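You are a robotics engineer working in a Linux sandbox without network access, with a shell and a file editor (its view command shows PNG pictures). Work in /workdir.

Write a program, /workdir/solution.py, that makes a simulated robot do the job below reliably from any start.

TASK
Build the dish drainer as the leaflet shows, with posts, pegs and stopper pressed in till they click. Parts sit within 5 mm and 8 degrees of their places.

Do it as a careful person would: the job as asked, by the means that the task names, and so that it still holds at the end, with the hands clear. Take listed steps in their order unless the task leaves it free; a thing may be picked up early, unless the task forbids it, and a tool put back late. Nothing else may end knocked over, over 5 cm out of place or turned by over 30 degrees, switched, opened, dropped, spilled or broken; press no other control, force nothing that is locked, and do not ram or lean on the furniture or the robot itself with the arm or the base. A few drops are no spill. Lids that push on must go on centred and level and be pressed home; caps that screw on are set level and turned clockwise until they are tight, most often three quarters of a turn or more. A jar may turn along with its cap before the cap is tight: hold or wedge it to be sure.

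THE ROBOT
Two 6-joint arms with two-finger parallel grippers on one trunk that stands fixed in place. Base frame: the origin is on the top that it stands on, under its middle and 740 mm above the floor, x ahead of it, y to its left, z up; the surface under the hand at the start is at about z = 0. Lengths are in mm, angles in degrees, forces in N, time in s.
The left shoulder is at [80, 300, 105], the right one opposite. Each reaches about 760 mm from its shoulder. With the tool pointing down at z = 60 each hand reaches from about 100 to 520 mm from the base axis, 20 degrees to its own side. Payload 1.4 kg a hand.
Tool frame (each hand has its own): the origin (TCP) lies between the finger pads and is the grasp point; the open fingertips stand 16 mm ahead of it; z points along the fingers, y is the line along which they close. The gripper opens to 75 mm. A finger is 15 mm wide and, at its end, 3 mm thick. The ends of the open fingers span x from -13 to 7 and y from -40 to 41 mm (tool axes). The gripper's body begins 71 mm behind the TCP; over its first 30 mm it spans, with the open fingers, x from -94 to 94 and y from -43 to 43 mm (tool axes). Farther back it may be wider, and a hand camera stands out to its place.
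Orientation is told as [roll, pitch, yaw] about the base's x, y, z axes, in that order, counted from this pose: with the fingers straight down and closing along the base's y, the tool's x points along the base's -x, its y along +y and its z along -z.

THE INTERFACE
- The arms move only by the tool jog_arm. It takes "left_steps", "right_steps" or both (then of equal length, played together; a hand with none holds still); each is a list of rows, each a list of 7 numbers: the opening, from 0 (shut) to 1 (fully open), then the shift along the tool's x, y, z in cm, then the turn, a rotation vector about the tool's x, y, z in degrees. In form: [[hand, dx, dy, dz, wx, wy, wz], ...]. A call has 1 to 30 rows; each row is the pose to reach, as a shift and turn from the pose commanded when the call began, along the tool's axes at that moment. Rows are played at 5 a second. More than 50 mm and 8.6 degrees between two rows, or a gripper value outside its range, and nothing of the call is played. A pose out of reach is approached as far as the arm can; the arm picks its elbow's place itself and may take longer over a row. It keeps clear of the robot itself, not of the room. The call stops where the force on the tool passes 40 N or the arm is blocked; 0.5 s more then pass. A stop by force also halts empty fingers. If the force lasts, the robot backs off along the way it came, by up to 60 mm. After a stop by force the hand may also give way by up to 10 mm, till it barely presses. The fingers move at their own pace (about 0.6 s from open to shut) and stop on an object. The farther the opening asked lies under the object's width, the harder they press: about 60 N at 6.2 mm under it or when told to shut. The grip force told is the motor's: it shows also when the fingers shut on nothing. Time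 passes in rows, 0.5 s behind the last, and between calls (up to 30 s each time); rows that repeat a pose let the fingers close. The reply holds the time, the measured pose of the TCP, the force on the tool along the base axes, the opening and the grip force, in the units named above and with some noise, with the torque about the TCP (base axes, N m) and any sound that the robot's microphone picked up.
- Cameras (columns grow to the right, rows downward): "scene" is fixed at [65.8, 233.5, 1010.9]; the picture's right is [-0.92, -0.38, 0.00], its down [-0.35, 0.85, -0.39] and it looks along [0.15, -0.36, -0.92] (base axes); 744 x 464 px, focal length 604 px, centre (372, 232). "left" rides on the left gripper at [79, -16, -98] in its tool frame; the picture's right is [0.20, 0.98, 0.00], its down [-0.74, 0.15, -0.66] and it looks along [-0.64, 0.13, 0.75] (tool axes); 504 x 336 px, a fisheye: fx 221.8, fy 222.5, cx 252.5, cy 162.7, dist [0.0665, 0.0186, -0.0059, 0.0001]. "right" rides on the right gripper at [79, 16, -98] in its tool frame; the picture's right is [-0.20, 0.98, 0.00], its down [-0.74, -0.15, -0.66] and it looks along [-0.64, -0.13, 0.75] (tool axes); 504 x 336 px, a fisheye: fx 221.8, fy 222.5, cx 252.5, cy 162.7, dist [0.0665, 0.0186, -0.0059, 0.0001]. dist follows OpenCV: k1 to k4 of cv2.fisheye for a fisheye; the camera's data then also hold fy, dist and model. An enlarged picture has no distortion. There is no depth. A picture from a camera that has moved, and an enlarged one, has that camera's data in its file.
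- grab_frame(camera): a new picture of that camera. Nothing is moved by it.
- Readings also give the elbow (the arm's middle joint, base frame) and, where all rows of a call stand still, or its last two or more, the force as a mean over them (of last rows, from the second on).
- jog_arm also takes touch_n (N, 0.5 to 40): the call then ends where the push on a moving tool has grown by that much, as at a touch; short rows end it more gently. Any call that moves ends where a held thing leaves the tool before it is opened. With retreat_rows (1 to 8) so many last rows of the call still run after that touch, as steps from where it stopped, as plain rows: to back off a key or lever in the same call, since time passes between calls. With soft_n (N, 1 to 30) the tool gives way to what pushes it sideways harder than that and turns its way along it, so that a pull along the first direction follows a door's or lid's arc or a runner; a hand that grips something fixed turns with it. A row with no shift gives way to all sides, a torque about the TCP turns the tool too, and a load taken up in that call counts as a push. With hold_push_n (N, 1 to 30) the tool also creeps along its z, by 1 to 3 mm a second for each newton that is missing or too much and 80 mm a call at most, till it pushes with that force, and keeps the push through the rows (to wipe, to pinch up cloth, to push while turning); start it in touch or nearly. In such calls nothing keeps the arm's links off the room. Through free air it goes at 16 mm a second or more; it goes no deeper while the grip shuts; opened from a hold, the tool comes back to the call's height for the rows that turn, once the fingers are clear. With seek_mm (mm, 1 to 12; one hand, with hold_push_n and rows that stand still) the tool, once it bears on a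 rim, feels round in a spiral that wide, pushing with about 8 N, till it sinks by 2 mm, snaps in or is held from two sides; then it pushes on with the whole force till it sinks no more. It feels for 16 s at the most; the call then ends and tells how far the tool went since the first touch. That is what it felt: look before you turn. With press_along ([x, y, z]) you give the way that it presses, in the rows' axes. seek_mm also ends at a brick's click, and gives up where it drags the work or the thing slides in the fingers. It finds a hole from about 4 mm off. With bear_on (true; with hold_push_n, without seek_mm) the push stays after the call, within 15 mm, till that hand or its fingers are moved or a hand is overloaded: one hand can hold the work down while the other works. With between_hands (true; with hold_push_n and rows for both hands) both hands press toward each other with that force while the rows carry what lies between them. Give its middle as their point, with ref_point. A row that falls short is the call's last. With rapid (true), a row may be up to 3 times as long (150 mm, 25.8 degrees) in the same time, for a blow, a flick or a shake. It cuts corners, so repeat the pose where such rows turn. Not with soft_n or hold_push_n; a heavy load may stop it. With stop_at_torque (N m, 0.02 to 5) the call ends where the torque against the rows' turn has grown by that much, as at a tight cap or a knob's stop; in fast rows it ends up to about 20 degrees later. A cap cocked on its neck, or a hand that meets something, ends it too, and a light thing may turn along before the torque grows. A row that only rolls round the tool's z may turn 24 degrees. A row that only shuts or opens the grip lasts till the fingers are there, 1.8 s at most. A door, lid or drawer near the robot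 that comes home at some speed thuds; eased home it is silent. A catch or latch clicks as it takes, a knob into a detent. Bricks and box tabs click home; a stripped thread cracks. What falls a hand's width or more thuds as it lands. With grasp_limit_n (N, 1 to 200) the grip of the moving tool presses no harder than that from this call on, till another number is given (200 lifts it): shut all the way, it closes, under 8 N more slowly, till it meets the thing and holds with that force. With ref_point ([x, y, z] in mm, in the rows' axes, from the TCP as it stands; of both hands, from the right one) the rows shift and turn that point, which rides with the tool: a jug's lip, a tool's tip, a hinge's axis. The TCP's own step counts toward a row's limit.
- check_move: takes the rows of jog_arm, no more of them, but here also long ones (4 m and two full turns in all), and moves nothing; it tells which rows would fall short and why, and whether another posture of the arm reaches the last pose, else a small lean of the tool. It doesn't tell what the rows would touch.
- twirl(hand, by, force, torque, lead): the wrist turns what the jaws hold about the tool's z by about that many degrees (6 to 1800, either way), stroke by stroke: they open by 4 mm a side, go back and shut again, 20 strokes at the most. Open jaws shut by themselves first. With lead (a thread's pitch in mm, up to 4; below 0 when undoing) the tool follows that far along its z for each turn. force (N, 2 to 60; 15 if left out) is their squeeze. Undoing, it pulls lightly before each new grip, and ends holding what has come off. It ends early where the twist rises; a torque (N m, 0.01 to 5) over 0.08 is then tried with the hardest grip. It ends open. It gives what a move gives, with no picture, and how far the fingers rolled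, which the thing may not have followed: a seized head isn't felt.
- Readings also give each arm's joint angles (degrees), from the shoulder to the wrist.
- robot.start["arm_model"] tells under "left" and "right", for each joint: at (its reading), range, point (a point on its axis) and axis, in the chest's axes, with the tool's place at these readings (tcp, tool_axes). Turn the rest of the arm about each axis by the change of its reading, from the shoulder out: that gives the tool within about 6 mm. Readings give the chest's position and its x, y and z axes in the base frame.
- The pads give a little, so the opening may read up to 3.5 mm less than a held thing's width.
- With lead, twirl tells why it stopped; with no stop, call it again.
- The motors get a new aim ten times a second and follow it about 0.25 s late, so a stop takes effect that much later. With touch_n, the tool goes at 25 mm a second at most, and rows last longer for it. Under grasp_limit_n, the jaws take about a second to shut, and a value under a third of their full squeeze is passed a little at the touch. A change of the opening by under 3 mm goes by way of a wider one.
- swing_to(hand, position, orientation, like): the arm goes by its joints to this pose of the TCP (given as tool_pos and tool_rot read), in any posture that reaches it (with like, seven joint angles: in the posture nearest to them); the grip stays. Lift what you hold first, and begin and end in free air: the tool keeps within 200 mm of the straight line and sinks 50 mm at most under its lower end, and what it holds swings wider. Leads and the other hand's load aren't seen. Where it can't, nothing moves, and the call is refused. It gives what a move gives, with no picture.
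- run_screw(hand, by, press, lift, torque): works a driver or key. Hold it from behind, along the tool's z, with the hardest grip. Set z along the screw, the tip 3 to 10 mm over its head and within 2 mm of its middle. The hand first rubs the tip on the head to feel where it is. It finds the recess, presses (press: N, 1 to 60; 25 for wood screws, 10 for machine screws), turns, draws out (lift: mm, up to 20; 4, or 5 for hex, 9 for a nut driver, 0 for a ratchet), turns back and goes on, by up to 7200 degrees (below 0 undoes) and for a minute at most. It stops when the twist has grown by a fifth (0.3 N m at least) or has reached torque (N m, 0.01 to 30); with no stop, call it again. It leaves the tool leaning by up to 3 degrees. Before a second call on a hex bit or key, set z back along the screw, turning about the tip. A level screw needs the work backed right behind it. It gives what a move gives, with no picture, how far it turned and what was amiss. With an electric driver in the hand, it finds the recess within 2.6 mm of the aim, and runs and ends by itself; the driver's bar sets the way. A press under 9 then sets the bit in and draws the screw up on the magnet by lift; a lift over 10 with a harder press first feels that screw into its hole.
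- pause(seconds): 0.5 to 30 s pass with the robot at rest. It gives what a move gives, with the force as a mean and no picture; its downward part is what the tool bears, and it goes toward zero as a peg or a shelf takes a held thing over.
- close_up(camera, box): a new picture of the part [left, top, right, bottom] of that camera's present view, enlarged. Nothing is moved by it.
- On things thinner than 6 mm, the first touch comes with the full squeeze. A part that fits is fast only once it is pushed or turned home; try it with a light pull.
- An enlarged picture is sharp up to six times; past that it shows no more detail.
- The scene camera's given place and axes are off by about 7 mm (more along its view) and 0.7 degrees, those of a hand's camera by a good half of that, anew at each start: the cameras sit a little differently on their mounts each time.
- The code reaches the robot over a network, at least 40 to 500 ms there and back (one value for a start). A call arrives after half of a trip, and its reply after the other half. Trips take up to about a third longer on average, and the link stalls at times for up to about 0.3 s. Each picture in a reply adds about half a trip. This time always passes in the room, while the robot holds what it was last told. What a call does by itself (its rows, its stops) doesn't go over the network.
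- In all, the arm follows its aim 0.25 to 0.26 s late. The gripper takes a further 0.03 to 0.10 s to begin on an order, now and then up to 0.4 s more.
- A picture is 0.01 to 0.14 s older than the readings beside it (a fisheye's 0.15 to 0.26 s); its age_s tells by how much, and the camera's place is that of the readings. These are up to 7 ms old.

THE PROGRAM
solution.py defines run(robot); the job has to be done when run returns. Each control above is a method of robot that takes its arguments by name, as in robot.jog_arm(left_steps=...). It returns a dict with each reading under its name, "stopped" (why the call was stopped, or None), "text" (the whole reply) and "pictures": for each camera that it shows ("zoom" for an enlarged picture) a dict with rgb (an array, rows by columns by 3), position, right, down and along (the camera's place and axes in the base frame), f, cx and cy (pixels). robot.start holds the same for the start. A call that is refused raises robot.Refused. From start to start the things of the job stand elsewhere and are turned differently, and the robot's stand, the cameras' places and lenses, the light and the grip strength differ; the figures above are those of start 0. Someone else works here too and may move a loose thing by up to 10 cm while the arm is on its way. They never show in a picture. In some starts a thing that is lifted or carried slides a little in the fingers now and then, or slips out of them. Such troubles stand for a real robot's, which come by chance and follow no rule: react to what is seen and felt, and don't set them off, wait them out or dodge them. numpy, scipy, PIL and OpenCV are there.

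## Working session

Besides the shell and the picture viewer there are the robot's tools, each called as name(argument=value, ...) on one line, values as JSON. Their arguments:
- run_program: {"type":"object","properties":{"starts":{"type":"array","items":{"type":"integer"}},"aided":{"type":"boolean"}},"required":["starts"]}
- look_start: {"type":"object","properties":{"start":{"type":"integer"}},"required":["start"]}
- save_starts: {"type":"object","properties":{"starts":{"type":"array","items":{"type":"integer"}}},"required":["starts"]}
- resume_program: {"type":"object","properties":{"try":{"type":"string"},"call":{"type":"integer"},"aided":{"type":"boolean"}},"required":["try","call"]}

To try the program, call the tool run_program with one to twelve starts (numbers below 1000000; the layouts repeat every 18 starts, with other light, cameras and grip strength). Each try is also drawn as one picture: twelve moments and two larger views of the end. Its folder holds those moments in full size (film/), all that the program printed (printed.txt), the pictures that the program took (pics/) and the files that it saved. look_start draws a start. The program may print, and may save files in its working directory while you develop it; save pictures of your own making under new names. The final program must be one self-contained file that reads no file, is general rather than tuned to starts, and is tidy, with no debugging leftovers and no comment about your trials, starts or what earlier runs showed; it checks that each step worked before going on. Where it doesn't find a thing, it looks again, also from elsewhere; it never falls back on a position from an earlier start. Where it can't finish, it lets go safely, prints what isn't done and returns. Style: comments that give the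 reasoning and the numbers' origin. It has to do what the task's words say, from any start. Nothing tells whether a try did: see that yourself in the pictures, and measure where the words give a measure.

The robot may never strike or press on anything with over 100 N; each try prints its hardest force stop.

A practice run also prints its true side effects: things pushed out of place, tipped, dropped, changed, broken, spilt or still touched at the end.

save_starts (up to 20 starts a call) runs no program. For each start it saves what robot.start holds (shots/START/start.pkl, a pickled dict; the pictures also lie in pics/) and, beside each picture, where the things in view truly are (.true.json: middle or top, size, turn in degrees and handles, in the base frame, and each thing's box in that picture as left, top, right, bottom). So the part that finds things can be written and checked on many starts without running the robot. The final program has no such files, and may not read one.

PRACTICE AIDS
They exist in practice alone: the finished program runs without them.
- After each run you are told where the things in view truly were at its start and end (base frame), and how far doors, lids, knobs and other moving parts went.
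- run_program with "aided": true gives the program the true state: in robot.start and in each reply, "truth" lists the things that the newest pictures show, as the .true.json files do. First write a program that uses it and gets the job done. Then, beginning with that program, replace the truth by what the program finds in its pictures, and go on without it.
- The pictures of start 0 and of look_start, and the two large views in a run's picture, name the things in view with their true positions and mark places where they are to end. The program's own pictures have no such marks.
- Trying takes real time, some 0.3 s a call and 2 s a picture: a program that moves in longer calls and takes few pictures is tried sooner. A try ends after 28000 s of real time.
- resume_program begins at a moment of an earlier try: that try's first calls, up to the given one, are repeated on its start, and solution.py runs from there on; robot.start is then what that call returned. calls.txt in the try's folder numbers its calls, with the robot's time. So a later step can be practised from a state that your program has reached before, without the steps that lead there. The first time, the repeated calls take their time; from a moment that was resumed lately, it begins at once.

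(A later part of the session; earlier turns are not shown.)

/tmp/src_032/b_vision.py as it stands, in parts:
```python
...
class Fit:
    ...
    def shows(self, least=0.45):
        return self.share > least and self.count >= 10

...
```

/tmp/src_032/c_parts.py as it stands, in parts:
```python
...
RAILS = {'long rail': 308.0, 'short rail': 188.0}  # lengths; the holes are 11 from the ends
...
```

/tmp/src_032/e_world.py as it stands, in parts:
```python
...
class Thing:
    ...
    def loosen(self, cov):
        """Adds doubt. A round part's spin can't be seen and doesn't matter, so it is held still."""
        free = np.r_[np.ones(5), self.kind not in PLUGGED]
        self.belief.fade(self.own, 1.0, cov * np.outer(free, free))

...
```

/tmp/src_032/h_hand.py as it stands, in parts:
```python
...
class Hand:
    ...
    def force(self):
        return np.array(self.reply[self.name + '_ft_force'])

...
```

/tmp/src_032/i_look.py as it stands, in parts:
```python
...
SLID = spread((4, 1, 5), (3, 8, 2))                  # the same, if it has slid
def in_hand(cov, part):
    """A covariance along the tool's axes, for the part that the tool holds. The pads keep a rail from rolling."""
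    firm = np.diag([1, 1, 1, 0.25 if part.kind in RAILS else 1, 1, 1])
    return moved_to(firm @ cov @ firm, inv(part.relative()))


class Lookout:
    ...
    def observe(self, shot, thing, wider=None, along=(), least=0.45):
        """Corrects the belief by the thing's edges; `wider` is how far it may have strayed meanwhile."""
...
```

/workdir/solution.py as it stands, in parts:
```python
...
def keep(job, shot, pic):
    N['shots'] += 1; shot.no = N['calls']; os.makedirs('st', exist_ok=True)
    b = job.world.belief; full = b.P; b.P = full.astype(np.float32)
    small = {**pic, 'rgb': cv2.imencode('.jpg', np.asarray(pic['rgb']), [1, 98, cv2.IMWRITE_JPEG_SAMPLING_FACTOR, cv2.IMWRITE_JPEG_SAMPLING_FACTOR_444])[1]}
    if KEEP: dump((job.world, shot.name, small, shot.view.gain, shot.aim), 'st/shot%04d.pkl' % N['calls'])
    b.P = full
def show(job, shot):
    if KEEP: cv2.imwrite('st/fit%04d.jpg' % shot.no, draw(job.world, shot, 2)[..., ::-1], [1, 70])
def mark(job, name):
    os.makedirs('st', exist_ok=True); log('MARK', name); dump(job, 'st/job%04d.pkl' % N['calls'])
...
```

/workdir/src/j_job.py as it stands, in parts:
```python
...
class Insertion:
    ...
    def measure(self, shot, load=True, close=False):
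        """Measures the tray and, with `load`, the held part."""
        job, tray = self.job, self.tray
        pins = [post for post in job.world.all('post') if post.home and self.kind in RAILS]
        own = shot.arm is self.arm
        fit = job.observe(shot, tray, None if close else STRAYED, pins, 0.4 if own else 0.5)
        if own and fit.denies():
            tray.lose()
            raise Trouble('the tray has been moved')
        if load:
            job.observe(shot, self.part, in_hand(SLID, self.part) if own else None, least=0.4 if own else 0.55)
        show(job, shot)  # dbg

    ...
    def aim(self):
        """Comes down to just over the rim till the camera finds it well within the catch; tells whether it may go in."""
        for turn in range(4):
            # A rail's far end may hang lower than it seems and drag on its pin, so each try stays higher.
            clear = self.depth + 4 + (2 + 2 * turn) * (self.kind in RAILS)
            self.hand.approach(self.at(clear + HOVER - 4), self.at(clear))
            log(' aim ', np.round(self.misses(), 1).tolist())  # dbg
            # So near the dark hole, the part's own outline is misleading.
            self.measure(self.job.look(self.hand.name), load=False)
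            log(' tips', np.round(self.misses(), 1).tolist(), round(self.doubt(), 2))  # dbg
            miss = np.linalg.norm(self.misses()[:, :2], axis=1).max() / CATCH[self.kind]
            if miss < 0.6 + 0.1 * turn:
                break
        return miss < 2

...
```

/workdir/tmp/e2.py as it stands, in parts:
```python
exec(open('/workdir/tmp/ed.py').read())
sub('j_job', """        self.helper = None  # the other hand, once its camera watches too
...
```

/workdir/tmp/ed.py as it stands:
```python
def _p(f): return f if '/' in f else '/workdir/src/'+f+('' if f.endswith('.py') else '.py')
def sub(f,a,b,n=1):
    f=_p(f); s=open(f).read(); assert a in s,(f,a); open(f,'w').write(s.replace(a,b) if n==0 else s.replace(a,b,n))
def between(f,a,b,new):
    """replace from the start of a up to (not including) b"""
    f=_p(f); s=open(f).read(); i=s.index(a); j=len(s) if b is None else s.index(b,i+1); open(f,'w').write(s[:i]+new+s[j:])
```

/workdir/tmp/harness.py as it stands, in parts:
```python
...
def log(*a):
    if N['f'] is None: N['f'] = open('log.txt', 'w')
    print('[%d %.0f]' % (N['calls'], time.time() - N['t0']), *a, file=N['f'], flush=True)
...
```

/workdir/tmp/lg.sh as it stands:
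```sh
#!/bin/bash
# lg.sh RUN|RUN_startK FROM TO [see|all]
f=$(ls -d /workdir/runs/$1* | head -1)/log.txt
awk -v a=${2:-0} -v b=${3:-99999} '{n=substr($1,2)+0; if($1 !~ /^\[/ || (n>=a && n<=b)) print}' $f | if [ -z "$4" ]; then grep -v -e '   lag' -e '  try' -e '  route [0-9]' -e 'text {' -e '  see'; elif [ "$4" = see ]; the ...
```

```bash
cd /workdir; tmp/lg.sh 032_start56 255 290 all | grep -v "lag\|route" | cut -c1-220; tmp/lg.sh 032_start55 272 284 all | grep -v "lag\|route"| cut -c1-220
```

```text
[257 893]   see right tray 0.69 363 [-0.47  7.27 -0.31  0.11 -0.03  0.55] [ 432.16 -208.59   -1.  ] True
[257 893]   see right peg 0.77 36 [ 0.42  0.13  0.36 -0.01 -0.08 -0.  ] [ 377.5  -260.81   35.32] True
[257 893]  tips [[-7.7, -0.4, 28.9]] 1.08
[258 899]  aim  [[0.5, 0.4, 18.5]]
[259 901]   see right tray 0.74 412 [ 0.01  0.66  0.29  0.11 -0.01  0.01] [ 432.48 -208.58   -1.03] True
[259 902]  tips [[-0.1, 0.2, 18.4]] 1.07
[260 908]   text {'touch_n': 12} | 
[260 908]  sunk [[0.0, -0.5, 11.2]] [-1.9  0.4  3. ]
[261 913]   text {'hold_push_n': 5, 'press_along': [0.7373499353187514, -0.03839893253557475, 0.6744187088638346]} | 
[261 913]  pushed [[0.8, -0.3, 5.3]] [-3.6 -0.7  7.7] False
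[262 918]   text {'hold_push_n': 20, 'press_along': [0.9374769244162064, -0.06353597196452099, 0.3421990596913643]} | heard: snap
[262 918]  in [[11.5, 0.3, -2.3]] [-5.2 -1.  14.6] True
[265 923] MARK done 12 peg
[266 926] PLAN cup right 2.1 [21.5 -0.  79. ] [ 0.    0.41 -0.91] [ 156.23 -476.3    -0.  ] [0. 0. 1.] 18 
[267 927]  near 2.1 19.0
[270 936]   see right rack 0.86 105 [-0.97 -1.82 -0.34 -0.13  0.07 -0.07] [ 452.56 -500.31    0.39] True
[270 936]   see right long rail 1.0 47 [-1.74  0.1  -0.14  0.05  0.13  0.05] [ 268.36 -260.     -0.05] True
[270 936]   see right cup 0.77 67 [-0.73 -0.99  0.27  0.05  0.07 -0.51] [ 263.82 -506.12    0.04] True
[270 936]   see right cup 0.89 111 [ 0.82 -2.26  0.41  0.13  0.16  2.68] [ 159.09 -477.97    0.08] True
[270 936]  pre [-1.52  0.85  3.21 -1.06  0.19 -2.46]
[271 940]  at [0.86 0.87 0.17 0.09 0.12 0.15] [-1.3  0.   1.5]
[272 942]  shut 2.2 [ 1.03  0.73  0.18 -0.02  0.13 -0.13] [-1.9  0.2  3.1]
[273 944]  put cost [0.01]
[273 944]  near 2.7 14.0
[276 957]   see right tray 0.74 128 [-0.12  7.69 -0.18  0.01 -0.06  0.78] [ 438.73 -208.35   -1.26] True
[276 957]   see right cup 0.76 103 [ 2.48 -1.51  0.7  -0.45 -1.82 -0.13] [ 467.79 -314.06   31.16] True
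[276 958]  tips [[3.0, -8.8, 28.2], [2.1, -8.0, 27.0]] 0.58
[277 962]  aim  [[0.0, -1.2, 17.2], [0.0, -1.3, 17.1]]
[278 963]   see right tray 0.84 143 [-1.28 -0.03 -0.12 -0.09 -0.02  0.17] [ 438.92 -207.73   -1.29] True
[278 964]  tips [[1.4, -1.4, 17.3], [1.3, -1.3, 17.1]] 0.56
[279 967]  aim  [[-0.2, 0.5, 16.4], [-0.0, 0.3, 16.3]]
[280 971]   see right tray 0.84 139 [-0.19  0.34  0.19 -0.01 -0.05 -0.  ] [ 439.13 -207.63   -1.29] True
[280 972]  tips [[0.1, 0.3, 16.0], [0.3, 0.1, 15.9]] 0.55
[281 975]   text {'touch_n': 12} | 
[281 975]  sunk [[-0.2, -0.4, 9.2], [0.0, -0.6, 9.2]] [ 0.5 -0.3  2.1]
[282 980]   text {'hold_push_n': 5, 'press_along': [0.3671908766557574, -0.06752536008443673, 0.927691320346506]} | 
[282 980]  pushed [[-0.2, -0.2, 1.1], [-0.0, -0.3, 0.9]] [-2.9 -0.6  2.8] True
[282 980]  in [[-0.2, -0.2, 1.1], [-0.0, -0.3, 0.9]] [-2.9 -0.6  2.8] True
[286 987]   see right tray 0.73 122 [ 0.71 -0.04  0.09  0.01 -0.03 -0.1 ] [ 439.04 -208.26   -1.28] True
[286 987]   see right cup 0.75 105 [-0.11  0.29  0.23 -0.17 -0.22  0.19] [ 476.53 -311.02    3.66] True
[286 987] MARK done 13 cup
[287 990] PLAN cup right 4.5 [ 0.  0. 74.] [ 0.  0. -1.] [ 263.83 -506.11   -0.01] [ 0. -0.  1.] 12 
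[288 992]  near 1.5 7.5
[290 998]   see right tray 0.65 247 [ 0.31 -0.38 -0.69 -0.01 -0.12  0.08] [ 438.7  -208.3    -1.34] True
[290 998]   see right rack 0.84 109 [-1.73 -1.5  -0.26  0.03  0.13 -0.29] [ 452.09 -500.05    0.34] True
[290 998]   see right long rail 1.0 79 [0.42 1.04 0.12 0.07 0.06 0.06] [ 268.21 -260.1    -0.06] True
[290 998]   see right cup 0.92 134 [ 0.87  0.2  -0.06  0.09  0.05  0.91] [ 263.32 -505.5    -0.03] True
[290 999]  pre [ 1.51  0.34  0.94  0.28  0.21 -0.64]
[273 860]   see left tray 0.63 235 [-0.1   9.17  1.22  0.35 -0.06  0.88] [ 417.76 -108.63   -0.57] True
[273 860]   see left peg 0.88 50 [ 0.75 -0.09 -0.53 -0.08 -0.07  0.  ] [ 362.43 -159.16   31.61] True
[273 861]  tips [[-6.6, -5.0, 24.8]] 0.96
[274 865]  aim  [[0.4, 0.6, 16.8]]
[275 868]   see left tray 0.68 278 [ 0.17  0.6   0.96  0.23 -0.01  0.02] [ 417.85 -108.73   -0.53] True
[275 868]  tips [[-0.4, 0.6, 16.3]] 0.93
[276 872]   text {'touch_n': 12} | 
[276 872]  sunk [[0.5, 1.4, 13.4]] [ 2.1 -3.3  1.4]
[277 877]   text {'hold_push_n': 5, 'press_along': [0.600164139280115, -0.0015804026084962383, 0.7998753079385272]} | 
[277 877]  pushed [[0.7, 0.6, 5.3]] [ 1.9 -5.7  5.8] False
[278 881]   text {'hold_push_n': 20, 'press_along': [0.7576101599786685, 0.01819228890073796, 0.6524537425148608]} | heard: snap
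[278 881]  in [[1.0, 0.4, -3.6]] [-4.5  3.9 18.8] True
[281 887] MARK done 12 peg
[282 890] PLAN cup right 4.1 [ 0.  25.5 79. ] [ 0.41  0.   -0.91] [ 136.78 -405.45    0.02] [-0. -0.  1.] 18 
[283 891]  near 1.8 17.3
```

```bash
cd /workdir; cat > tmp/e1.py <<'E'
exec(open('/workdir/tmp/ed.py').read())
sub('j_job',"""        if load:
            job.observe(shot, self.part, in_hand(SLID, self.part) if own else None, least=0.4 if own else 0.55)
""","""        if load and own:
            job.observe(shot, part, in_hand(SLID, part), least=0.4)
        elif load and not job.observe(shot, part, least=0.55).shows(0.55) and self.kind not in RAILS:
            job.observe(shot, part, in_hand(SLID, part), least=0.7)  # its own camera sees it edge-on and may have erred
""")
sub('j_job',"""        job, tray = self.job, self.tray
        pins =""","""        job, tray, part = self.job, self.tray, self.part
        pins =""")
sub('j_job',"""            # So near the dark hole, the part's own outline is misleading.
""","""            if self.hand.force()[2] > 12:  # it touches already, so it hangs lower in the fingers than it seemed
                log(' touches', self.hand.force())  # dbg
                self.part.loosen(in_hand(SLID, self.part))
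                return False
            # So near the dark hole, the part's own outline is misleading.
""")
E
python3 tmp/e1.py
grep -h " aim " runs/032_*/log.txt runs/026_*/log.txt | wc -l
python3 - <<'E'
import glob,re
for f in sorted(glob.glob('/workdir/runs/03[2]_*/log.txt')+glob.glob('/workdir/runs/026_*/log.txt')):
    L=open(f).read().split('\n')
    for a,b in zip(L,L[1:]):
        if ' aim ' in b and 'lag' in a:
            F=[float(x) for x in a.rsplit('[',1)[1].strip(' ]').split()]
            if F[2]>7: print(f.split('/')[3],b[:70],F)
E
cat src/a_base.py | head -40
```

```text
1058
032_start47 [127 413]  aim  [[0.4, -2.5, 17.4], [0.6, -2.5, 17.8]] [1.0, 0.4, 8.3]
032_start47 [149 473]  aim  [[-0.5, -3.3, 17.5], [-0.1, -3.3, 18.1]] [1.9, -1.5, 8.6]
032_start49 [141 493]  aim  [[-0.6, 1.0, 24.3], [-0.5, 1.0, 23.9]] [-3.9, -3.4, 20.7]
032_start49 [143 498]  aim  [[-0.9, 2.4, 25.2], [-0.6, 2.4, 24.1]] [-4.5, -1.5, 19.8]
032_start49 [145 505]  aim  [[-1.0, 0.7, 24.6], [-1.1, 0.7, 23.7]] [-5.0, -1.9, 19.9]
032_start49 [156 562]  aim  [[-0.5, -0.4, 24.8], [-0.4, -0.4, 24.1]] [-3.2, -1.9, 18.3]
032_start49 [158 568]  aim  [[-0.6, 1.8, 25.7], [-0.3, 1.8, 24.7]] [-3.6, -1.5, 18.4]
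032_start49 [160 574]  aim  [[0.0, 1.0, 25.2], [-0.1, 1.0, 24.4]] [-4.5, -2.5, 19.0]
032_start49 [171 627]  aim  [[0.8, 0.1, 24.9], [0.9, 0.1, 24.1]] [-3.6, -1.8, 18.4]
032_start49 [186 685]  aim  [[-0.0, -0.6, 23.8], [0.1, -0.6, 23.5]] [-3.1, -1.0, 15.0]
032_start49 [197 716]  aim  [[-0.2, -1.7, 23.7], [0.1, -1.7, 23.6]] [-2.7, -1.7, 15.8]
032_start49 [199 722]  aim  [[-0.1, -1.4, 24.3], [-0.2, -1.4, 24.2]] [-2.6, -0.5, 16.0]
032_start49 [201 728]  aim  [[0.9, -1.0, 24.2], [1.0, -1.0, 23.7]] [-4.1, -2.4, 18.2]
032_start49 [203 733]  aim  [[0.7, -0.9, 24.5], [0.9, -0.9, 23.8]] [-3.7, -1.5, 17.4]
032_start49 [214 786]  aim  [[-0.3, -1.3, 23.0], [0.1, -1.3, 22.9]] [-3.0, -2.1, 15.6]
032_start49 [216 793]  aim  [[0.9, -0.7, 23.5], [0.9, -0.7, 23.1]] [-2.4, -1.6, 16.4]
032_start49 [218 798]  aim  [[0.8, -1.0, 23.7], [0.8, -1.0, 23.1]] [-5.9, -2.2, 15.5]
032_start49 [220 804]  aim  [[0.6, -0.9, 23.5], [1.0, -0.9, 23.1]] [-3.2, -2.2, 16.3]
032_start49 [231 855]  aim  [[0.4, -2.2, 22.8], [0.5, -2.2, 22.5]] [-0.8, -1.1, 13.7]
032_start49 [233 861]  aim  [[-0.2, -2.0, 22.6], [0.2, -2.0, 22.3]] [-2.2, -1.2, 15.5]
032_start49 [235 866]  aim  [[0.5, -2.3, 22.8], [1.0, -2.3, 22.7]] [-2.6, -1.3, 14.9]
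032_start49 [237 872]  aim  [[0.4, -1.0, 22.7], [0.5, -1.0, 22.5]] [-2.5, -0.8, 14.3]
import copy
import math
from functools import cache, cached_property

import numpy as np
import cv2
from scipy.linalg import block_diag
from scipy.spatial.distance import cdist
from scipy.spatial.transform import Rotation

# ---------------------------------------------------------------- rigid motions


def rot(vec):
    """Rotation matrix of a rotation vector in radians."""
    return cv2.Rodrigues(np.asarray(vec, float).reshape(3, 1))[0]


def rotvec(R):
    v = 0.5 * np.array([R[2, 1] - R[1, 2], R[0, 2] - R[2, 0], R[1, 0] - R[0, 1]])
    sine, cosine = math.sqrt(v @ v), 0.5 * (R[0, 0] + R[1, 1] + R[2, 2] - 1)
    if cosine < -0.9:  # near half a turn, v loses the axis
        return Rotation.from_matrix(R[:3, :3]).as_rotvec()
    return v * math.atan2(sine, cosine) / max(sine, 1e-15)


def pose(p=(0, 0, 0), R=None):
    T = np.eye(4)
    T[:3, 3] = p
    if R is not None:
        T[:3, :3] = R
    return T


def inv(T):
    return pose(-T[:3, :3].T @ T[:3, 3], T[:3, :3].T)


def apply(T, pts):
    return np.asarray(pts, float) @ T[:3, :3].T + T[:3, 3]
```

```bash
cd /workdir; tmp/lg.sh 032_start47 116 160 all | grep -v "route" | cut -c1-230; sed -n '/^DEPTH/,/^SEATS/p' src/c_parts.py | head -40; grep -n "hoop" src/c_parts.py
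```

```text
[116 377]   see right rack 0.88 381 [ 1.47  0.38  1.29 -0.32 -0.14  0.25] [ 395.24 -544.08    0.58] True
[116 377]   see right hoop 0.84 93 [ 0.04 -0.02  0.14 -0.01  0.06  0.11] [ 449.32 -543.97    7.14] True
[116 377]  pre [ 0.59  2.45 -1.43 -0.26 -0.2  -0.34]
[117 381]    lag [-0.06 -0.18  0.19 -0.12 -0.28 -0.08] [-1.  1.  1. -1. -1. -1.] band [0.06 0.28 0.03 0.32 0.25 0.33] bias [ 0.04 -0.08  0.02 -0.07  0.07  0.08] [ 1.  -1.   1.2]
[117 381]  at [ 0.02 -0.29 -0.38 -0.14  0.12  0.01] [ 1.  -1.   1.2]
[118 383]  shut 9.0 [ 0.09 -0.14 -0.48 -0.11  0.06  0.09] [ 4.7 -1.3  3. ]
[119 384]  put cost [0.93]
[119 384]  near 1.4 14.0
[121 395]    lag [-0.3  -0.04 -0.02 -0.06 -0.21 -0.2 ] [ 1. -1.  1. -1. -1. -1.] band [0.08 0.24 0.07 0.34 0.31 0.35] bias [ 0.02 -0.15  0.08 -0.11 -0.03  0.05] [4.  0.9 1. ]
[122 398]   see right tray 0.83 422 [-0.17 -0.32 -0.17 -0.1   0.08  0.04] [ 412.41 -300.06   -1.  ] True
[122 398]   see right hoop 0.88 73 [-0.97  1.46  1.06  0.46  0.62 -0.24] [ 414.6  -206.97   35.45] True
[122 398]  tips [[-2.0, 0.5, 29.7], [-2.3, 0.5, 28.9]] 0.83
[123 401]    lag [ 0.04  0.11 -0.22  0.    0.2  -0.03] [ 1.  1.  1. -1.  1.  1.] band [0.03 0.25 0.06 0.35 0.35 0.39] bias [-0.08 -0.16  0.08 -0.13 -0.1  -0.03] [1.4 0.6 2. ]
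[123 401]  aim  [[-0.5, -1.5, 17.4], [-0.4, -1.5, 17.7]]
[124 404]   see right tray 0.82 418 [ 0.17 -0.38 -0.28 -0.1   0.03  0.01] [ 412.39 -300.15   -1.  ] True
[124 404]  tips [[-0.5, -1.6, 17.7], [-0.4, -1.6, 17.8]] 0.82
[125 407]    lag [ 0.13  0.23 -0.32  0.17  0.18  0.08] [ 1.  1.  1. -1.  1.  1.] band [0.04 0.27 0.03 0.35 0.39 0.38] bias [-0.07 -0.12 -0.   -0.13 -0.03 -0.03] [-1.8 -0.8  0. ]
[125 407]  aim  [[-0.5, -1.1, 17.7], [-0.3, -1.1, 17.7]]
[126 409]   see right tray 0.84 424 [-0.39 -0.19 -0.5  -0.07  0.02  0.06] [ 412.44 -300.02   -1.02] True
[126 409]  tips [[0.1, -1.3, 18.0], [0.1, -1.3, 18.0]] 0.82
[127 413]    lag [ 0.02  0.22 -0.28 -0.18  0.07  0.07] [ 1.  1.  1. -1.  1.  1.] band [0.06 0.32 0.03 0.32 0.42 0.4 ] bias [-0.02 -0.04 -0.11 -0.07  0.03 -0.01] [1.  0.4 8.3]
[127 413]  aim  [[0.4, -2.5, 17.4], [0.6, -2.5, 17.8]]
[128 414]   see right tray 0.8 416 [ 0.53 -0.17 -0.55 -0.08  0.   -0.08] [ 412.51 -300.16   -1.03] True
[128 415]  tips [[0.0, -2.8, 17.8], [0.2, -2.8, 18.1]] 0.82
[129 418]    lag [ 0.08 -0.08 -0.13  0.3  -0.01  0.14] [ 1.  1.  1. -1.  1.  1.] band [0.06 0.32 0.03 0.32 0.42 0.4 ] bias [-0.02 -0.04 -0.11 -0.07  0.03 -0.01] [ 0.8 -1.   2.2]
[129 418]  aim  [[-0.1, 0.5, 16.9], [0.1, 0.5, 16.9]]
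[130 419]   see right tray 0.82 421 [-0.38 -0.04  0.07 -0.01 -0.    0.03] [ 412.5  -300.04   -1.03] True
[130 420]  tips [[0.4, -0.1, 16.8], [0.4, -0.1, 16.8]] 0.82
[131 423]   text {'touch_n': 12} | 
[131 423]  sunk [[0.2, -0.1, 13.0], [0.2, -0.1, 13.1]] [-0.1  0.   1.2]
[132 426]   text {'hold_push_n': 5, 'press_along': [0.38326463852646137, 0.04021592319217846, 0.9227626435747069]} | 
[132 426]  pushed [[0.5, -0.2, 1.4], [0.3, -0.2, 1.4]] [-4.  -0.4  6.5] True
[132 426]  in [[0.5, -0.2, 1.4], [0.3, -0.2, 1.4]] [-4.  -0.4  6.5] True
[135 431]    lag [ 0.15  0.17 -0.31  0.33  0.02  0.19] [ 1. -1. -1.  1.  1.  1.] band [0.08 0.3  0.03 0.26 0.42 0.43] bias [ 0.01 -0.07 -0.16  0.04  0.03  0.04] [ 0.1 -0.1 -1.3]
[136 433]   see right tray 0.86 447 [ 0.26  0.12  0.18  0.02  0.03 -0.09] [ 412.48 -300.32   -1.02] True
[136 433]   see right hoop 0.81 83 [ 0.26  0.16 -0.03 -0.07  0.22  0.06] [ 414.27 -209.58    6.16] True
[136 434] MARK done 5 hoop
[137 436]   review scene cup 0.46 28
[137 436] PLAN hoop right 3.0 [ 0.  0. 74.] [-0.25  0.17 -0.95] [ 485.25 -544.11    6.73] [0.01 0.01 1.  ] 18 
[138 438]  near 1.6 18.4
[139 442]    lag [-0.07  0.08  0.56 -0.71 -0.12 -0.39] [-1.  1. -1.  1. -1.  1.] band [0.11 0.27 0.09 0.32 0.43 0.46] bias [ 0.06 -0.01 -0.27  0.15  0.04  0.11] [-1.1  0.6  0.6]
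[140 444]   see right rack 0.92 309 [ 0.95  0.33  0.73 -0.28 -0.34  0.36] [ 394.88 -543.21    0.57] True
[140 444]   see right hoop 0.84 101 [-0.18 -0.3   0.1   0.07  0.14 -0.07] [ 484.79 -542.92    6.88] True
[140 444]  pre [ 0.24  1.35  2.21 -0.33 -0.04 -0.6 ]
[141 447]    lag [ 0.1  -0.35  0.67 -0.59 -0.11  0.24] [-1.  1.  1. -1.  1. -1.] band [0.12 0.28 0.03 0.21 0.45 0.39] bias [ 0.04  0.02 -0.07 -0.05 -0.   -0.03] [ 1.7 -0.6  1.6]
[141 447]  at [ 0.92  0.79 -0.4  -0.3  -0.03  0.16] [ 1.7 -0.6  1.6]
[142 449]  shut 8.9 [ 1.1   0.8  -0.36 -0.28  0.06  0.24] [ 1.6 -0.8  1.6]
[143 450]  put cost [2.18]
[143 450]  near 1.5 14.0
[145 460]    lag [ 0.01  0.59 -0.91  0.42 -0.02 -0.22] [ 1.  1.  1. -1. -1. -1.] band [0.1  0.21 0.14 0.32 0.43 0.34] bias [ 0.07 -0.1   0.13 -0.25 -0.04  0.06] [ 0.2 -1.1  0.8]
[146 463]   see right tray 0.86 331 [-0.78  0.53 -0.79 -0.03  0.13  0.21] [ 412.38 -299.97   -1.16] True
[146 463]   see right hoop 0.86 69 [-1.73  1.97  0.66  0.46  1.43 -0.04] [ 413.93 -181.21   34.72] True
[146 464]  tips [[-0.6, -0.7, 28.9], [-1.2, -0.7, 28.2]] 0.92
[147 468]    lag [-0.05  0.01  0.06 -0.59  0.26  0.05] [ 1.  1.  1. -1.  1.  1.] band [0.11 0.33 0.03 0.24 0.43 0.38] bias [ 0.07  0.1  -0.07 -0.1  -0.05 -0.02] [ 0.7 -0.8  5.7]
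[147 468]  aim  [[-1.0, -2.9, 18.0], [-0.7, -2.9, 18.7]]
[148 469]   see right tray 0.86 330 [-0.19  0.34 -0.05  0.1   0.04  0.02] [ 412.25 -299.9    -1.17] True
[148 470]  tips [[-0.7, -3.3, 18.1], [-0.5, -3.3, 18.8]] 0.91
[149 473]    lag [ 0.08  0.21 -0.3  -0.31  0.32  0.19] [ 1.  1.  1. -1.  1.  1.] band [0.11 0.33 0.03 0.24 0.43 0.38] bias [ 0.07  0.1  -0.07 -0.1  -0.05 -0.02] [ 1.9 -1.5  8.6]
[149 473]  aim  [[-0.5, -3.3, 17.5], [-0.1, -3.3, 18.1]]
[150 475]   see right tray 0.85 329 [-0.16 -0.33 -0.19 -0.01 -0.01  0.02] [ 412.1  -299.84   -1.18] True
[150 476]  tips [[-0.2, -3.2, 17.8], [-0.1, -3.2, 18.4]] 0.91
[151 479]    lag [-0.12  0.07 -0.04 -0.59 -0.06  0.09] [ 1.  1.  1. -1.  1.  1.] band [0.11 0.33 0.03 0.24 0.43 0.38] bias [ 0.07  0.1  -0.07 -0.1  -0.05 -0.02] [-3.9 -2.2  4. ]
[151 479]  aim  [[0.0, -3.3, 17.7], [0.3, -3.3, 18.3]]
[152 481]   see right tray 0.86 330 [-0.03  0.44 -0.11  0.05  0.05 -0.02] [ 412.13 -299.83   -1.19] True
[152 482]  tips [[-0.1, -3.9, 17.8], [0.1, -3.9, 18.5]] 0.91
[153 484]    lag [-0.29 -0.02 -0.01 -0.04 -0.19 -0.13] [ 1.  1.  1. -1.  1.  1.] band [0.11 0.33 0.03 0.24 0.43 0.38] bias [ 0.07  0.1  -0.07 -0.1  -0.05 -0.02] [-0.3 -0.6  2.7]
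[153 484]  aim  [[-1.3, -0.9, 17.6], [-1.1, -0.9, 17.7]]
[154 486]   see right tray 0.83 316 [-0.1  -0.13  0.18  0.03  0.03 -0.03] [ 412.06 -299.82   -1.19] True
[154 486]  tips [[-1.3, -0.9, 17.6], [-1.1, -0.9, 17.6]] 0.91
[155 489]   text {'touch_n': 12} | 
[155 489]  sunk [[-0.7, -0.7, 10.1], [-0.6, -0.7, 10.4]] [0.3 0.2 1.4]
[156 493]   text {'hold_push_n': 5, 'press_along': [0.19454570984026046, -0.18878459977967338, 0.9625551109774326]} | 
[156 493]  pushed [[-1.0, -2.0, 1.5], [-0.9, -2.0, 1.9]] [-3.5 -0.3  2.8] True
[156 493]  in [[-1.0, -2.0, 1.5], [-0.9, -2.0, 1.9]] [-3.5 -0.3  2.8] True
[159 497]    lag [-0.04 -0.16  0.26  0.01  0.11 -0.01] [-1. -1. -1.  1. -1. -1.] band [0.05 0.32 0.03 0.25 0.39 0.36] bias [-0.03  0.09 -0.07 -0.11 -0.11 -0.06] [ 0.9  0.5 -2.3]
[160 499]   see right tray 0.82 348 [ 0.47  0.24  0.48  0.09  0.01 -0.04] [ 411.93 -300.26   -1.16] True
[160 500]   see right hoop 0.91 104 [-0.44  0.4   0.3  -0.1   0.02 -0.13] [ 414.53 -181.96    6.39] True
[160 500] MARK done 6 hoop
DEPTH = {'stopper': PLUG, 'post': PLUG, 'peg': PLUG, 'hoop': PLUG, 'cup': 12.0,
         'long rail': PIN_TOP - SHOULDER, 'short rail': PIN_TOP - SHOULDER - RAIL}
PLUGGED = ('stopper', 'post', 'peg')
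RAILS = {'long rail': 308.0, 'short rail': 188.0}  # lengths; the holes are 11 from the ends
STEADY = ('cup', *RAILS)  # these can be stood on the table
# The points that have to find a hole or a pin, and how far off they may be: the hole's mouth less the tip.
TIPS = {kind: np.zeros((1, 3)) for kind in PLUGGED}
TIPS.update({'hoop': np.array([[0, LEG, 0], [0, -LEG, 0]]), 'cup': np.array([[20, 24, 0], [-20, -24, 0]])})
TIPS.update({kind: np.array([[s * (length / 2 - 11), 0, 0] for s in (1, -1)]) for kind, length in RAILS.items()})
CATCH = {'stopper': 2.2, 'post': 2.2, 'peg': 2.2, 'hoop': 1.6, 'cup': 1.4, 'long rail': 2.3, 'short rail': 2.3}
# How a part stands in its hole or on its pins: a hoop may lean sideways, a cup may turn a little.
IN_HOLE = {kind: spread((0.4, 0.4, 0.3), (0.7, 0.7, 0)) for kind in PLUGGED}
IN_HOLE.update({'hoop': spread((0.4, 0.35, 0.3), (0.25, 2.5, 0.4)), 'cup': spread((1.2, 1.2, 0.3), (0.4, 0.4, 2))})
CLICKED = spread((0.15, 0.15, 0.1), (0.2, 0.2, 0))
IN_HOLE.update({kind: spread((0.6, 0.6, 0.4), (1.0, 0.3, 0.3)) for kind in RAILS})


def lying(height, middle, turn):
    """A part turned over, with the point `middle` up its axis at that height above the origin."""
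    return pose((0, 0, height), turn) @ pose((0, 0, -middle))


# The ways in which a part comes to rest after a fall.
FALLEN = {
    'stopper': [lying(10.1, 20, ry(98.5)), lying(19, 19, ry(180))],
    'post': [lying(8, 42, ry(90))], 'peg': [lying(7.9, 53, ry(91))], 'hoop': [lying(5, 42, ry(90))],
    'cup': [lying(22, 40, ry(88)), lying(26, 40, ry(88) @ rz(90)), lying(40, 40, ry(180))],
    **dict.fromkeys(RAILS, [lying(9, RAIL / 2, rx(90))]),
}


def tray_shape():
    faces = []
    for y in (LEG, -LEG):
        faces.append(oblong(79.5, 9, TRAY_TOP, at=(-50.5, y)))
        faces += [ring(4.5, TRAY_TOP, at=(x, y))[::-1] for x in TRAY_SLOTS]
    for at in TRAY_POCKETS:
        faces += [oblong(24.8, 28.8, 16.9, at=at), oblong(22.25, 26.25, 16.9, at=at)[::-1]]
    for at in TRAY_CORNERS + TRAY_BOSSES:
        faces += [ring(10.4, TRAY_TOP, at=at), ring(5.95, TRAY_TOP, at=at)[::-1]]
12:LEG = 40.0        # half the distance between a hoop's legs
13:PLUG = 14.0       # length of the plug under a post, a peg, the stopper or a hoop's leg
22:# The leaflet's steps 2 to 8. The hoops go in from the right, so that the hand has room on its left.
24:         + [('hoop', flat(x, 0, z=7)) for x in TRAY_SLOTS[::-1]]
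31:DEPTH = {'stopper': PLUG, 'post': PLUG, 'peg': PLUG, 'hoop': PLUG, 'cup': 12.0,
38:TIPS.update({'hoop': np.array([[0, LEG, 0], [0, -LEG, 0]]), 'cup': np.array([[20, 24, 0], [-20, -24, 0]])})
40:CATCH = {'stopper': 2.2, 'post': 2.2, 'peg': 2.2, 'hoop': 1.6, 'cup': 1.4, 'long rail': 2.3, 'short rail': 2.3}
41:# How a part stands in its hole or on its pins: a hoop may lean sideways, a cup may turn a little.
43:IN_HOLE.update({'hoop': spread((0.4, 0.35, 0.3), (0.25, 2.5, 0.4)), 'cup': spread((1.2, 1.2, 0.3), (0.4, 0.4, 2))})
56:    'post': [lying(8, 42, ry(90))], 'peg': [lying(7.9, 53, ry(91))], 'hoop': [lying(5, 42, ry(90))],
76:    """A hoop's centre line from its one half, given as (y, z) pairs."""
80:def hoop_shape():
116:    'hoop': hoop_shape(),
130:                                     SHAPES[kind].faces) for kind in PLUGGED + ('hoop', 'cup')})
171:    'hoop': rods(arch((LEG, 5), (LEG, 55), (33, 68), (20, 75)), 5),
```

```bash
cd /workdir; cat > final.sh <<'E'
#!/bin/bash
# final.sh : the finished program, without the harness and the logging lines
cd /workdir; cat src/*.py | grep -v '# dbg$' > solution.py; python3 -m pyflakes solution.py; python3 -c "import ast;ast.parse(open('solution.py').read())"
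grep -n "log(\|show(\|mark(\|keep(\|open(\|dbg\|pickle" solution.py; wc solution.py
E
chmod +x final.sh; ./final.sh; sed -n 40,200p src/a_base.py; cat src/c_parts.py
```

```text
1335:                    and (np.abs(np.diff(np.log(light[1:-1] + 0.05))) < 0.15).all())
  2766  18525 138825 solution.py
    return np.asarray(pts, float) @ T[:3, :3].T + T[:3, 3]


def rz(deg):
    return rot([0, 0, math.radians(deg)])


def ry(deg):
    return rot([0, math.radians(deg), 0])


def rx(deg):
    return rot([math.radians(deg), 0, 0])


def flat(x, y, yaw=0.0, z=0.0):
    """Pose of an upright thing."""
    return pose([x, y, z], rz(yaw))


def yaw_of(T):
    return math.degrees(math.atan2(T[1, 0], T[0, 0]))


def wrap(deg, period=360.0):
    return (deg + period / 2) % period - period / 2


def unit(v):
    v = np.asarray(v, float)
    return v / np.maximum(np.linalg.norm(v, axis=-1, keepdims=True), 1e-9)


def gap(A, B):
    """Distance (mm) and angle (degrees) between two poses."""
    return (float(np.linalg.norm(A[:3, 3] - B[:3, 3])),
            math.degrees(np.linalg.norm(rotvec(A[:3, :3].T @ B[:3, :3]))))


def blend(A, B, s):
    R = A[:3, :3] @ rot(s * rotvec(A[:3, :3].T @ B[:3, :3]))
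    return pose(A[:3, 3] + s * (B[:3, 3] - A[:3, 3]), R)


def raised(T, dz):
    return pose([0, 0, dz]) @ T


DOWN = np.diag([-1.0, 1.0, -1.0])  # the tool's axes at roll = pitch = yaw = 0


def read_pose(reply, hand):
    R = Rotation.from_euler('xyz', reply[hand + '_tool_rot'], degrees=True).as_matrix()
    return pose(reply[hand + '_tool_pos'], R @ DOWN)


def tool_pose(p, yaw, lean=0.0):
    """Tool at p with its back towards heading `yaw`; `lean` swings the fingers that way."""
    return pose(p, rz(yaw) @ ry(-lean) @ DOWN)


# ---------------------------------------------------------------- the kit
# All sizes are in mm, measured in close-ups. A part's origin is the middle of its foot, z is up.
# On the tray, x runs along its length towards the cups.

TRAY_TOP = 21.0   # top of the sockets and of the two hole strips
TRAY_CORNERS = [(sx * 143.0, sy * 83.0) for sx in (1, -1) for sy in (1, -1)]
TRAY_BOSSES = [(51.0, y) for y in (48.0, 0.0, -48.0)]
TRAY_SLOTS = [-118.0 + 27.0 * i for i in range(6)]
TRAY_POCKETS = [(104.0, 34.0), (104.0, -34.0)]
LEG = 40.0        # half the distance between a hoop's legs
PLUG = 14.0       # length of the plug under a post, a peg, the stopper or a hoop's leg
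SHOULDER = 61.0   # height of a seated post's shoulder, which carries the rails
PIN_TOP = 92.0
RAIL = 14.0       # a rail's height; it is 18 wide
LEAFLET_LEAN = 31.5
JAR_LID = 105.0   # mean height of the lids of the neighbouring kit's jars
BENCH = 785.0     # from those jars to the wall on the right
HOLDER_PLACES = [flat(-132 + 44 * i, 0, z=7) for i in range(7)]  # one empty hole, four posts, two pegs
RACK_PLACES = [flat(-90 + 36 * i, 0, z=7) for i in range(6)]
# The leaflet's steps 2 to 8. The hoops go in from the right, so that the hand has room on its left.
SEATS = ([('stopper', flat(*TRAY_BOSSES[1], z=7))]
         + [('hoop', flat(x, 0, z=7)) for x in TRAY_SLOTS[::-1]]
         + [('post', flat(*at, z=7)) for at in TRAY_CORNERS]
         + [('peg', flat(*at, z=7)) for at in TRAY_BOSSES[::2]]
         + [('cup', flat(*at, z=5)) for at in TRAY_POCKETS]
         + [('long rail', flat(0, y, 0, SHOULDER)) for y in (83, -83)]
         + [('short rail', flat(x, 0, 90, SHOULDER + RAIL)) for x in (143, -143)])
# How far each part goes down from where it meets its hole or pin.
DEPTH = {'stopper': PLUG, 'post': PLUG, 'peg': PLUG, 'hoop': PLUG, 'cup': 12.0,
         'long rail': PIN_TOP - SHOULDER, 'short rail': PIN_TOP - SHOULDER - RAIL}
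PLUGGED = ('stopper', 'post', 'peg')
RAILS = {'long rail': 308.0, 'short rail': 188.0}  # lengths; the holes are 11 from the ends
STEADY = ('cup', *RAILS)  # these can be stood on the table
# The points that have to find a hole or a pin, and how far off they may be: the hole's mouth less the tip.
TIPS = {kind: np.zeros((1, 3)) for kind in PLUGGED}
TIPS.update({'hoop': np.array([[0, LEG, 0], [0, -LEG, 0]]), 'cup': np.array([[20, 24, 0], [-20, -24, 0]])})
TIPS.update({kind: np.array([[s * (length / 2 - 11), 0, 0] for s in (1, -1)]) for kind, length in RAILS.items()})
CATCH = {'stopper': 2.2, 'post': 2.2, 'peg': 2.2, 'hoop': 1.6, 'cup': 1.4, 'long rail': 2.3, 'short rail': 2.3}
# How a part stands in its hole or on its pins: a hoop may lean sideways, a cup may turn a little.
IN_HOLE = {kind: spread((0.4, 0.4, 0.3), (0.7, 0.7, 0)) for kind in PLUGGED}
IN_HOLE.update({'hoop': spread((0.4, 0.35, 0.3), (0.25, 2.5, 0.4)), 'cup': spread((1.2, 1.2, 0.3), (0.4, 0.4, 2))})
CLICKED = spread((0.15, 0.15, 0.1), (0.2, 0.2, 0))
IN_HOLE.update({kind: spread((0.6, 0.6, 0.4), (1.0, 0.3, 0.3)) for kind in RAILS})


def lying(height, middle, turn):
    """A part turned over, with the point `middle` up its axis at that height above the origin."""
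    return pose((0, 0, height), turn) @ pose((0, 0, -middle))


# The ways in which a part comes to rest after a fall.
FALLEN = {
    'stopper': [lying(10.1, 20, ry(98.5)), lying(19, 19, ry(180))],
    'post': [lying(8, 42, ry(90))], 'peg': [lying(7.9, 53, ry(91))], 'hoop': [lying(5, 42, ry(90))],
    'cup': [lying(22, 40, ry(88)), lying(26, 40, ry(88) @ rz(90)), lying(40, 40, ry(180))],
    **dict.fromkeys(RAILS, [lying(9, RAIL / 2, rx(90))]),
}


def tray_shape():
    faces = []
    for y in (LEG, -LEG):
        faces.append(oblong(79.5, 9, TRAY_TOP, at=(-50.5, y)))
        faces += [ring(4.5, TRAY_TOP, at=(x, y))[::-1] for x in TRAY_SLOTS]
    for at in TRAY_POCKETS:
        faces += [oblong(24.8, 28.8, 16.9, at=at), oblong(22.25, 26.25, 16.9, at=at)[::-1]]
    for at in TRAY_CORNERS + TRAY_BOSSES:
        faces += [ring(10.4, TRAY_TOP, at=at), ring(5.95, TRAY_TOP, at=at)[::-1]]
    hull = np.vstack([oblong(155, 95, 0, 11.5), oblong(159.8, 99.9, 16.5, 11.5)])
    return Shape('teal', [hull], [(face, 'teal top') for face in faces], low=True)


def arch(*half):
    """A hoop's centre line from its one half, given as (y, z) pairs."""
    return np.array([(0, y, z) for y, z in half] + [(0, -y, z) for y, z in half[::-1]], float)


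def hoop_shape():
    path = arch((LEG, 15.3), (LEG, 40), (39.9, 52), (37.1, 61), (33, 67.2), (28.2, 71.4), (20, 74.9), (10, 75.5))
    a = np.arange(12)[:, None] * np.pi / 6
    rings = [p + 4.85 * (np.cos(a) * [1, 0, 0] + np.sin(a) * np.cross(d, [1, 0, 0]))
             for p, d in zip(path, unit(np.gradient(path, axis=0)))]
    tips = [turned((3, 0), (3.7, 2.5), (3.7, 15.3)) + [0, y, 0] for y in (LEG, -LEG)]
    return Shape('white', [np.vstack(rings[i:i + 2]) for i in range(len(rings) - 1)] + tips)


def rail_shape(length, outline):
    holes = [ring(4.85, RAIL, at=(s * (length / 2 - 11), 0))[::-1] for s in (1, -1)]
    faces = [(oblong(length / 2, 8.95, RAIL), 'white')] + [(hole, 'bore') for hole in holes]
    return Shape('white', [block(length / 2, 9, 0, RAIL)], faces, outline)


def rolled_rail_shape(length):
    face = oblong(RAIL / 2, length / 2, 9, at=(RAIL / 2, 0))[:, [1, 2, 0]]
    return Shape('white', [block(length / 2, 9, 0, RAIL)], [(face, 'white')], outline=False, up=1)


def board_shape(hx, hy, height, radius, holes):
    faces = [oblong(hx, hy, height)] + [ring(radius, height, at=at)[::-1] for at in holes]
    return Shape('wood', [block(hx, hy, 0, height)], [(face, 'wood') for face in faces], outline=False, low=True)


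def cup_shape():
    wall = np.vstack([oblong(18.7, 22.8, 0, 5), oblong(20.5, 24.6, 2.5, 7), oblong(23.1, 27, 79, 7), oblong(22.1, 26, 80, 6)])
    return Shape('pink', [wall], [(oblong(20.6, 24.6, 78.8, 5)[::-1], 'pink top')])


PLUG_PIECE = turned((3.8, 0), (5, 1.9), (5, PLUG))
SHAPES = {
    'tray': tray_shape(),
    'rack': board_shape(106, 53, 20, 4.5, [(T[0, 3], y) for T in RACK_PLACES for y in (LEG, -LEG)]),
    'holder': board_shape(150, 18, 21, 5.5, [T[:2, 3] for T in HOLDER_PLACES]),
    'stopper': Shape('black', [PLUG_PIECE, turned((10.5, PLUG), (10.5, 18)), turned((7.1, 18), (8, 35), (6.1, 38))]),
    'hoop': hoop_shape(),
    'post': Shape('yellow', [PLUG_PIECE, turned((8, PLUG), (8, 54)), turned((4.1, 54), (4.1, 82), (2.5, 85))]),
    'peg': Shape('purple', [PLUG_PIECE, turned((8.5, PLUG), (7, 99.5), (6, 103), (2.8, 105.8))]),
    'cup': cup_shape(),
    **{kind: rail_shape(length, True) for kind, length in RAILS.items()},
    # On the table only a rail's upper face shows, as its sides are just as grey.
    **{'laid ' + kind: rail_shape(length, False) for kind, length in RAILS.items()},
    **{'rolled ' + kind: rolled_rail_shape(length) for kind, length in RAILS.items()},
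    'jar': Shape('blue', [turned((31, 0), (31, 105), (25, 110))]),
    'leaflet': Shape('paper', [block(0.5, 210, 0, 297) @ ry(LEAFLET_LEAN).T], low=True),  # A3
}
# What shows of a part that stands in a hole.
SHAPES.update({'sunk ' + kind: Shape(SHAPES[kind].colour,
                                     [np.maximum(p, [-np.inf, -np.inf, DEPTH[kind]]) for p in SHAPES[kind].pieces],
                                     SHAPES[kind].faces) for kind in PLUGGED + ('hoop', 'cup')})


def finger_pieces(opening):
    """The two fingers in the tool's frame, as the hand camera sees them."""
    tip = np.array([[6.4, -0.1, 14.5], [6.3, 3, 15.6], [-5.4, 0, 14.6], [-5, 3.7, 16]])
    waist = np.array([[6.2, 8, -12], [9.7, 1, -12.1], [-29.4, 0.7, -12.1]])
    root = np.array([[-56.8, 3.1, -58], [6, 27.4, -58], [-10.9, 2, -58], [-58.9, 30, -58]])
    return [(np.vstack(p) + [0, opening / 2, 0]) * [1, side, 1]
            for side in (1, -1) for p in ((tip, waist), (waist, root))]


# For keeping clear of them, things are sets of rounded boxes: (pose, half sizes, radius).

def slab(centre, half, r=0.0, R=None):
    return pose(centre, R), np.array(half, float) - r, r


def rod(a, b, r):
    a, b = np.array(a, float), np.array(b, float)
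    z = unit(b - a)
    x = unit(np.cross(z, [0.3, 0.9, 0.1]))
    return slab((a + b) / 2, [r, r, r + np.linalg.norm(b - a) / 2], r, np.stack([x, np.cross(z, x), z], 1))


def rods(path, r):
    return [rod(a, b, r) for a, b in zip(path, path[1:])]


SOLIDS = {
    'tray': [slab((0, 0, 2), (158, 98, 2))]
            + [slab((104 + s * 23.5, 0, 9), (1.5, 63, 8)) for s in (1, -1)]  # the pockets' walls
            + [slab((104, y, 9), (25, half, 8)) for y, half in ((61.5, 1.5), (0, 8), (-61.5, 1.5))]
            + [slab((*at, 11), (10.4, 10.4, 10), 5) for at in TRAY_CORNERS + TRAY_BOSSES]
            + [piece for s in (1, -1) for piece in (slab((s * 157.5, 0, 9), (2.5, 100, 8)),
                                                    slab((0, s * 97.5, 9), (160, 2.5, 8)),
                                                    slab((-50.5, s * LEG, 11), (79.5, 9, 10)))],
    'rack': [slab((0, 0, 10), (106, 53, 10))],
    'holder': [slab((0, 0, 10.5), (150, 18, 10.5))],
    'stopper': [rod((0, 0, 5), (0, 0, 12), 5), rod((0, 0, 20), (0, 0, 31), 7.6)]
               + rods(ring(8.5, 16, 8)[[*range(8), 0]], 2),
    'hoop': rods(arch((LEG, 5), (LEG, 55), (33, 68), (20, 75)), 5),
    'post': [rod((0, 0, 5), (0, 0, 12), 5), rod((0, 0, 20), (0, 0, 48), 8), rod((0, 0, 54), (0, 0, 81), 4)],
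    'peg': [rod((0, 0, 5), (0, 0, 12), 5), rod((0, 0, 20), (0, 0, 98), 8)],
    'cup': [slab((s * 21.5, 0, 40), (1.5, 27, 40), 1.5) for s in (1, -1)]
           + [slab((0, s * 25.5, 40), (23, 1.5, 40), 1.5) for s in (1, -1)],
    **{kind: [slab((0, 0, 7), (length / 2, 9, 7), 3)] for kind, length in RAILS.items()},
    'jar': [slab((0, 0, 50), (19, 32, 62), 12, rz(turn)) for turn in (0, 60, 120)],
    'leaflet': [slab(ry(LEAFLET_LEAN) @ [20, 0, 150], (22, 212, 150), 0, ry(LEAFLET_LEAN))],
}
python3.13: No module named pyflakes
```

```bash
cd /workdir; cat > tmp/lint.py <<'E'
import ast,builtins,re,sys,symtable
src=open('/workdir/solution.py').read(); tree=ast.parse(src)
top=symtable.symtable(src,'s','exec')
glob={s.get_name() for s in top.get_symbols() if s.is_assigned() or s.is_imported() or s.is_namespace()}
def walk(t):
    for s in t.get_symbols():
        if s.is_global() and s.is_referenced() and s.get_name() not in glob and not hasattr(builtins,s.get_name()): print('UNDEFINED',s.get_name(),t.get_name())
    for c in t.get_children(): walk(c)
walk(top)
loads=[n.id for n in ast.walk(tree) if isinstance(n,ast.Name) and isinstance(n.ctx,ast.Load)]+[n.attr for n in ast.walk(tree) if isinstance(n,ast.Attribute) and isinstance(n.ctx,ast.Load)]
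for g in glob:
    if g not in loads and g!='run': print('unused global',g)
for n in ast.walk(tree):
    if isinstance(n,ast.FunctionDef):
        if n.name not in loads and not n.name.startswith('__') and n.name!='run': print('unused def',n.name)
        used={m.id for m in ast.walk(n) if isinstance(m,ast.Name) and isinstance(m.ctx,ast.Load)}
        for m in ast.walk(n):
            if isinstance(m,ast.Name) and isinstance(m.ctx,ast.Store) and m.id not in used and m.id!='_': print('unused local',n.name,m.id,m.lineno)
        for a in n.args.args:
            if a.arg not in used and a.arg!='self': print('unused arg',n.name,a.arg)
    if isinstance(n,ast.Attribute) and isinstance(n.ctx,ast.Store) and n.attr not in loads: print('unused attr',n.attr,n.lineno)
print('long lines',sum(len(l)>125 for l in src.split('\n')), 'max',max(map(len,src.split('\n'))))
E
sed -i 's#python3 -m pyflakes solution.py;#python3 tmp/lint.py;#' final.sh; ./final.sh; grep -n '#' solution.py | grep -i "start\|run\b\|tri\(al\|ed\)\|earlier\|practi" | head
```

```text
unused global wrap
unused def wrap
unused local patches count 1284
long lines 10 max 134
1335:                    and (np.abs(np.diff(np.log(light[1:-1] + 0.05))) < 0.15).all())
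  2766  18525 138825 solution.py
730:# Lengths and limits follow from robot.start["arm_model"]. The six angles (base, shoulder, elbow,
2682:        tried, troubles, failures = [], [], 0  # failures counts those with the part in the hand
```

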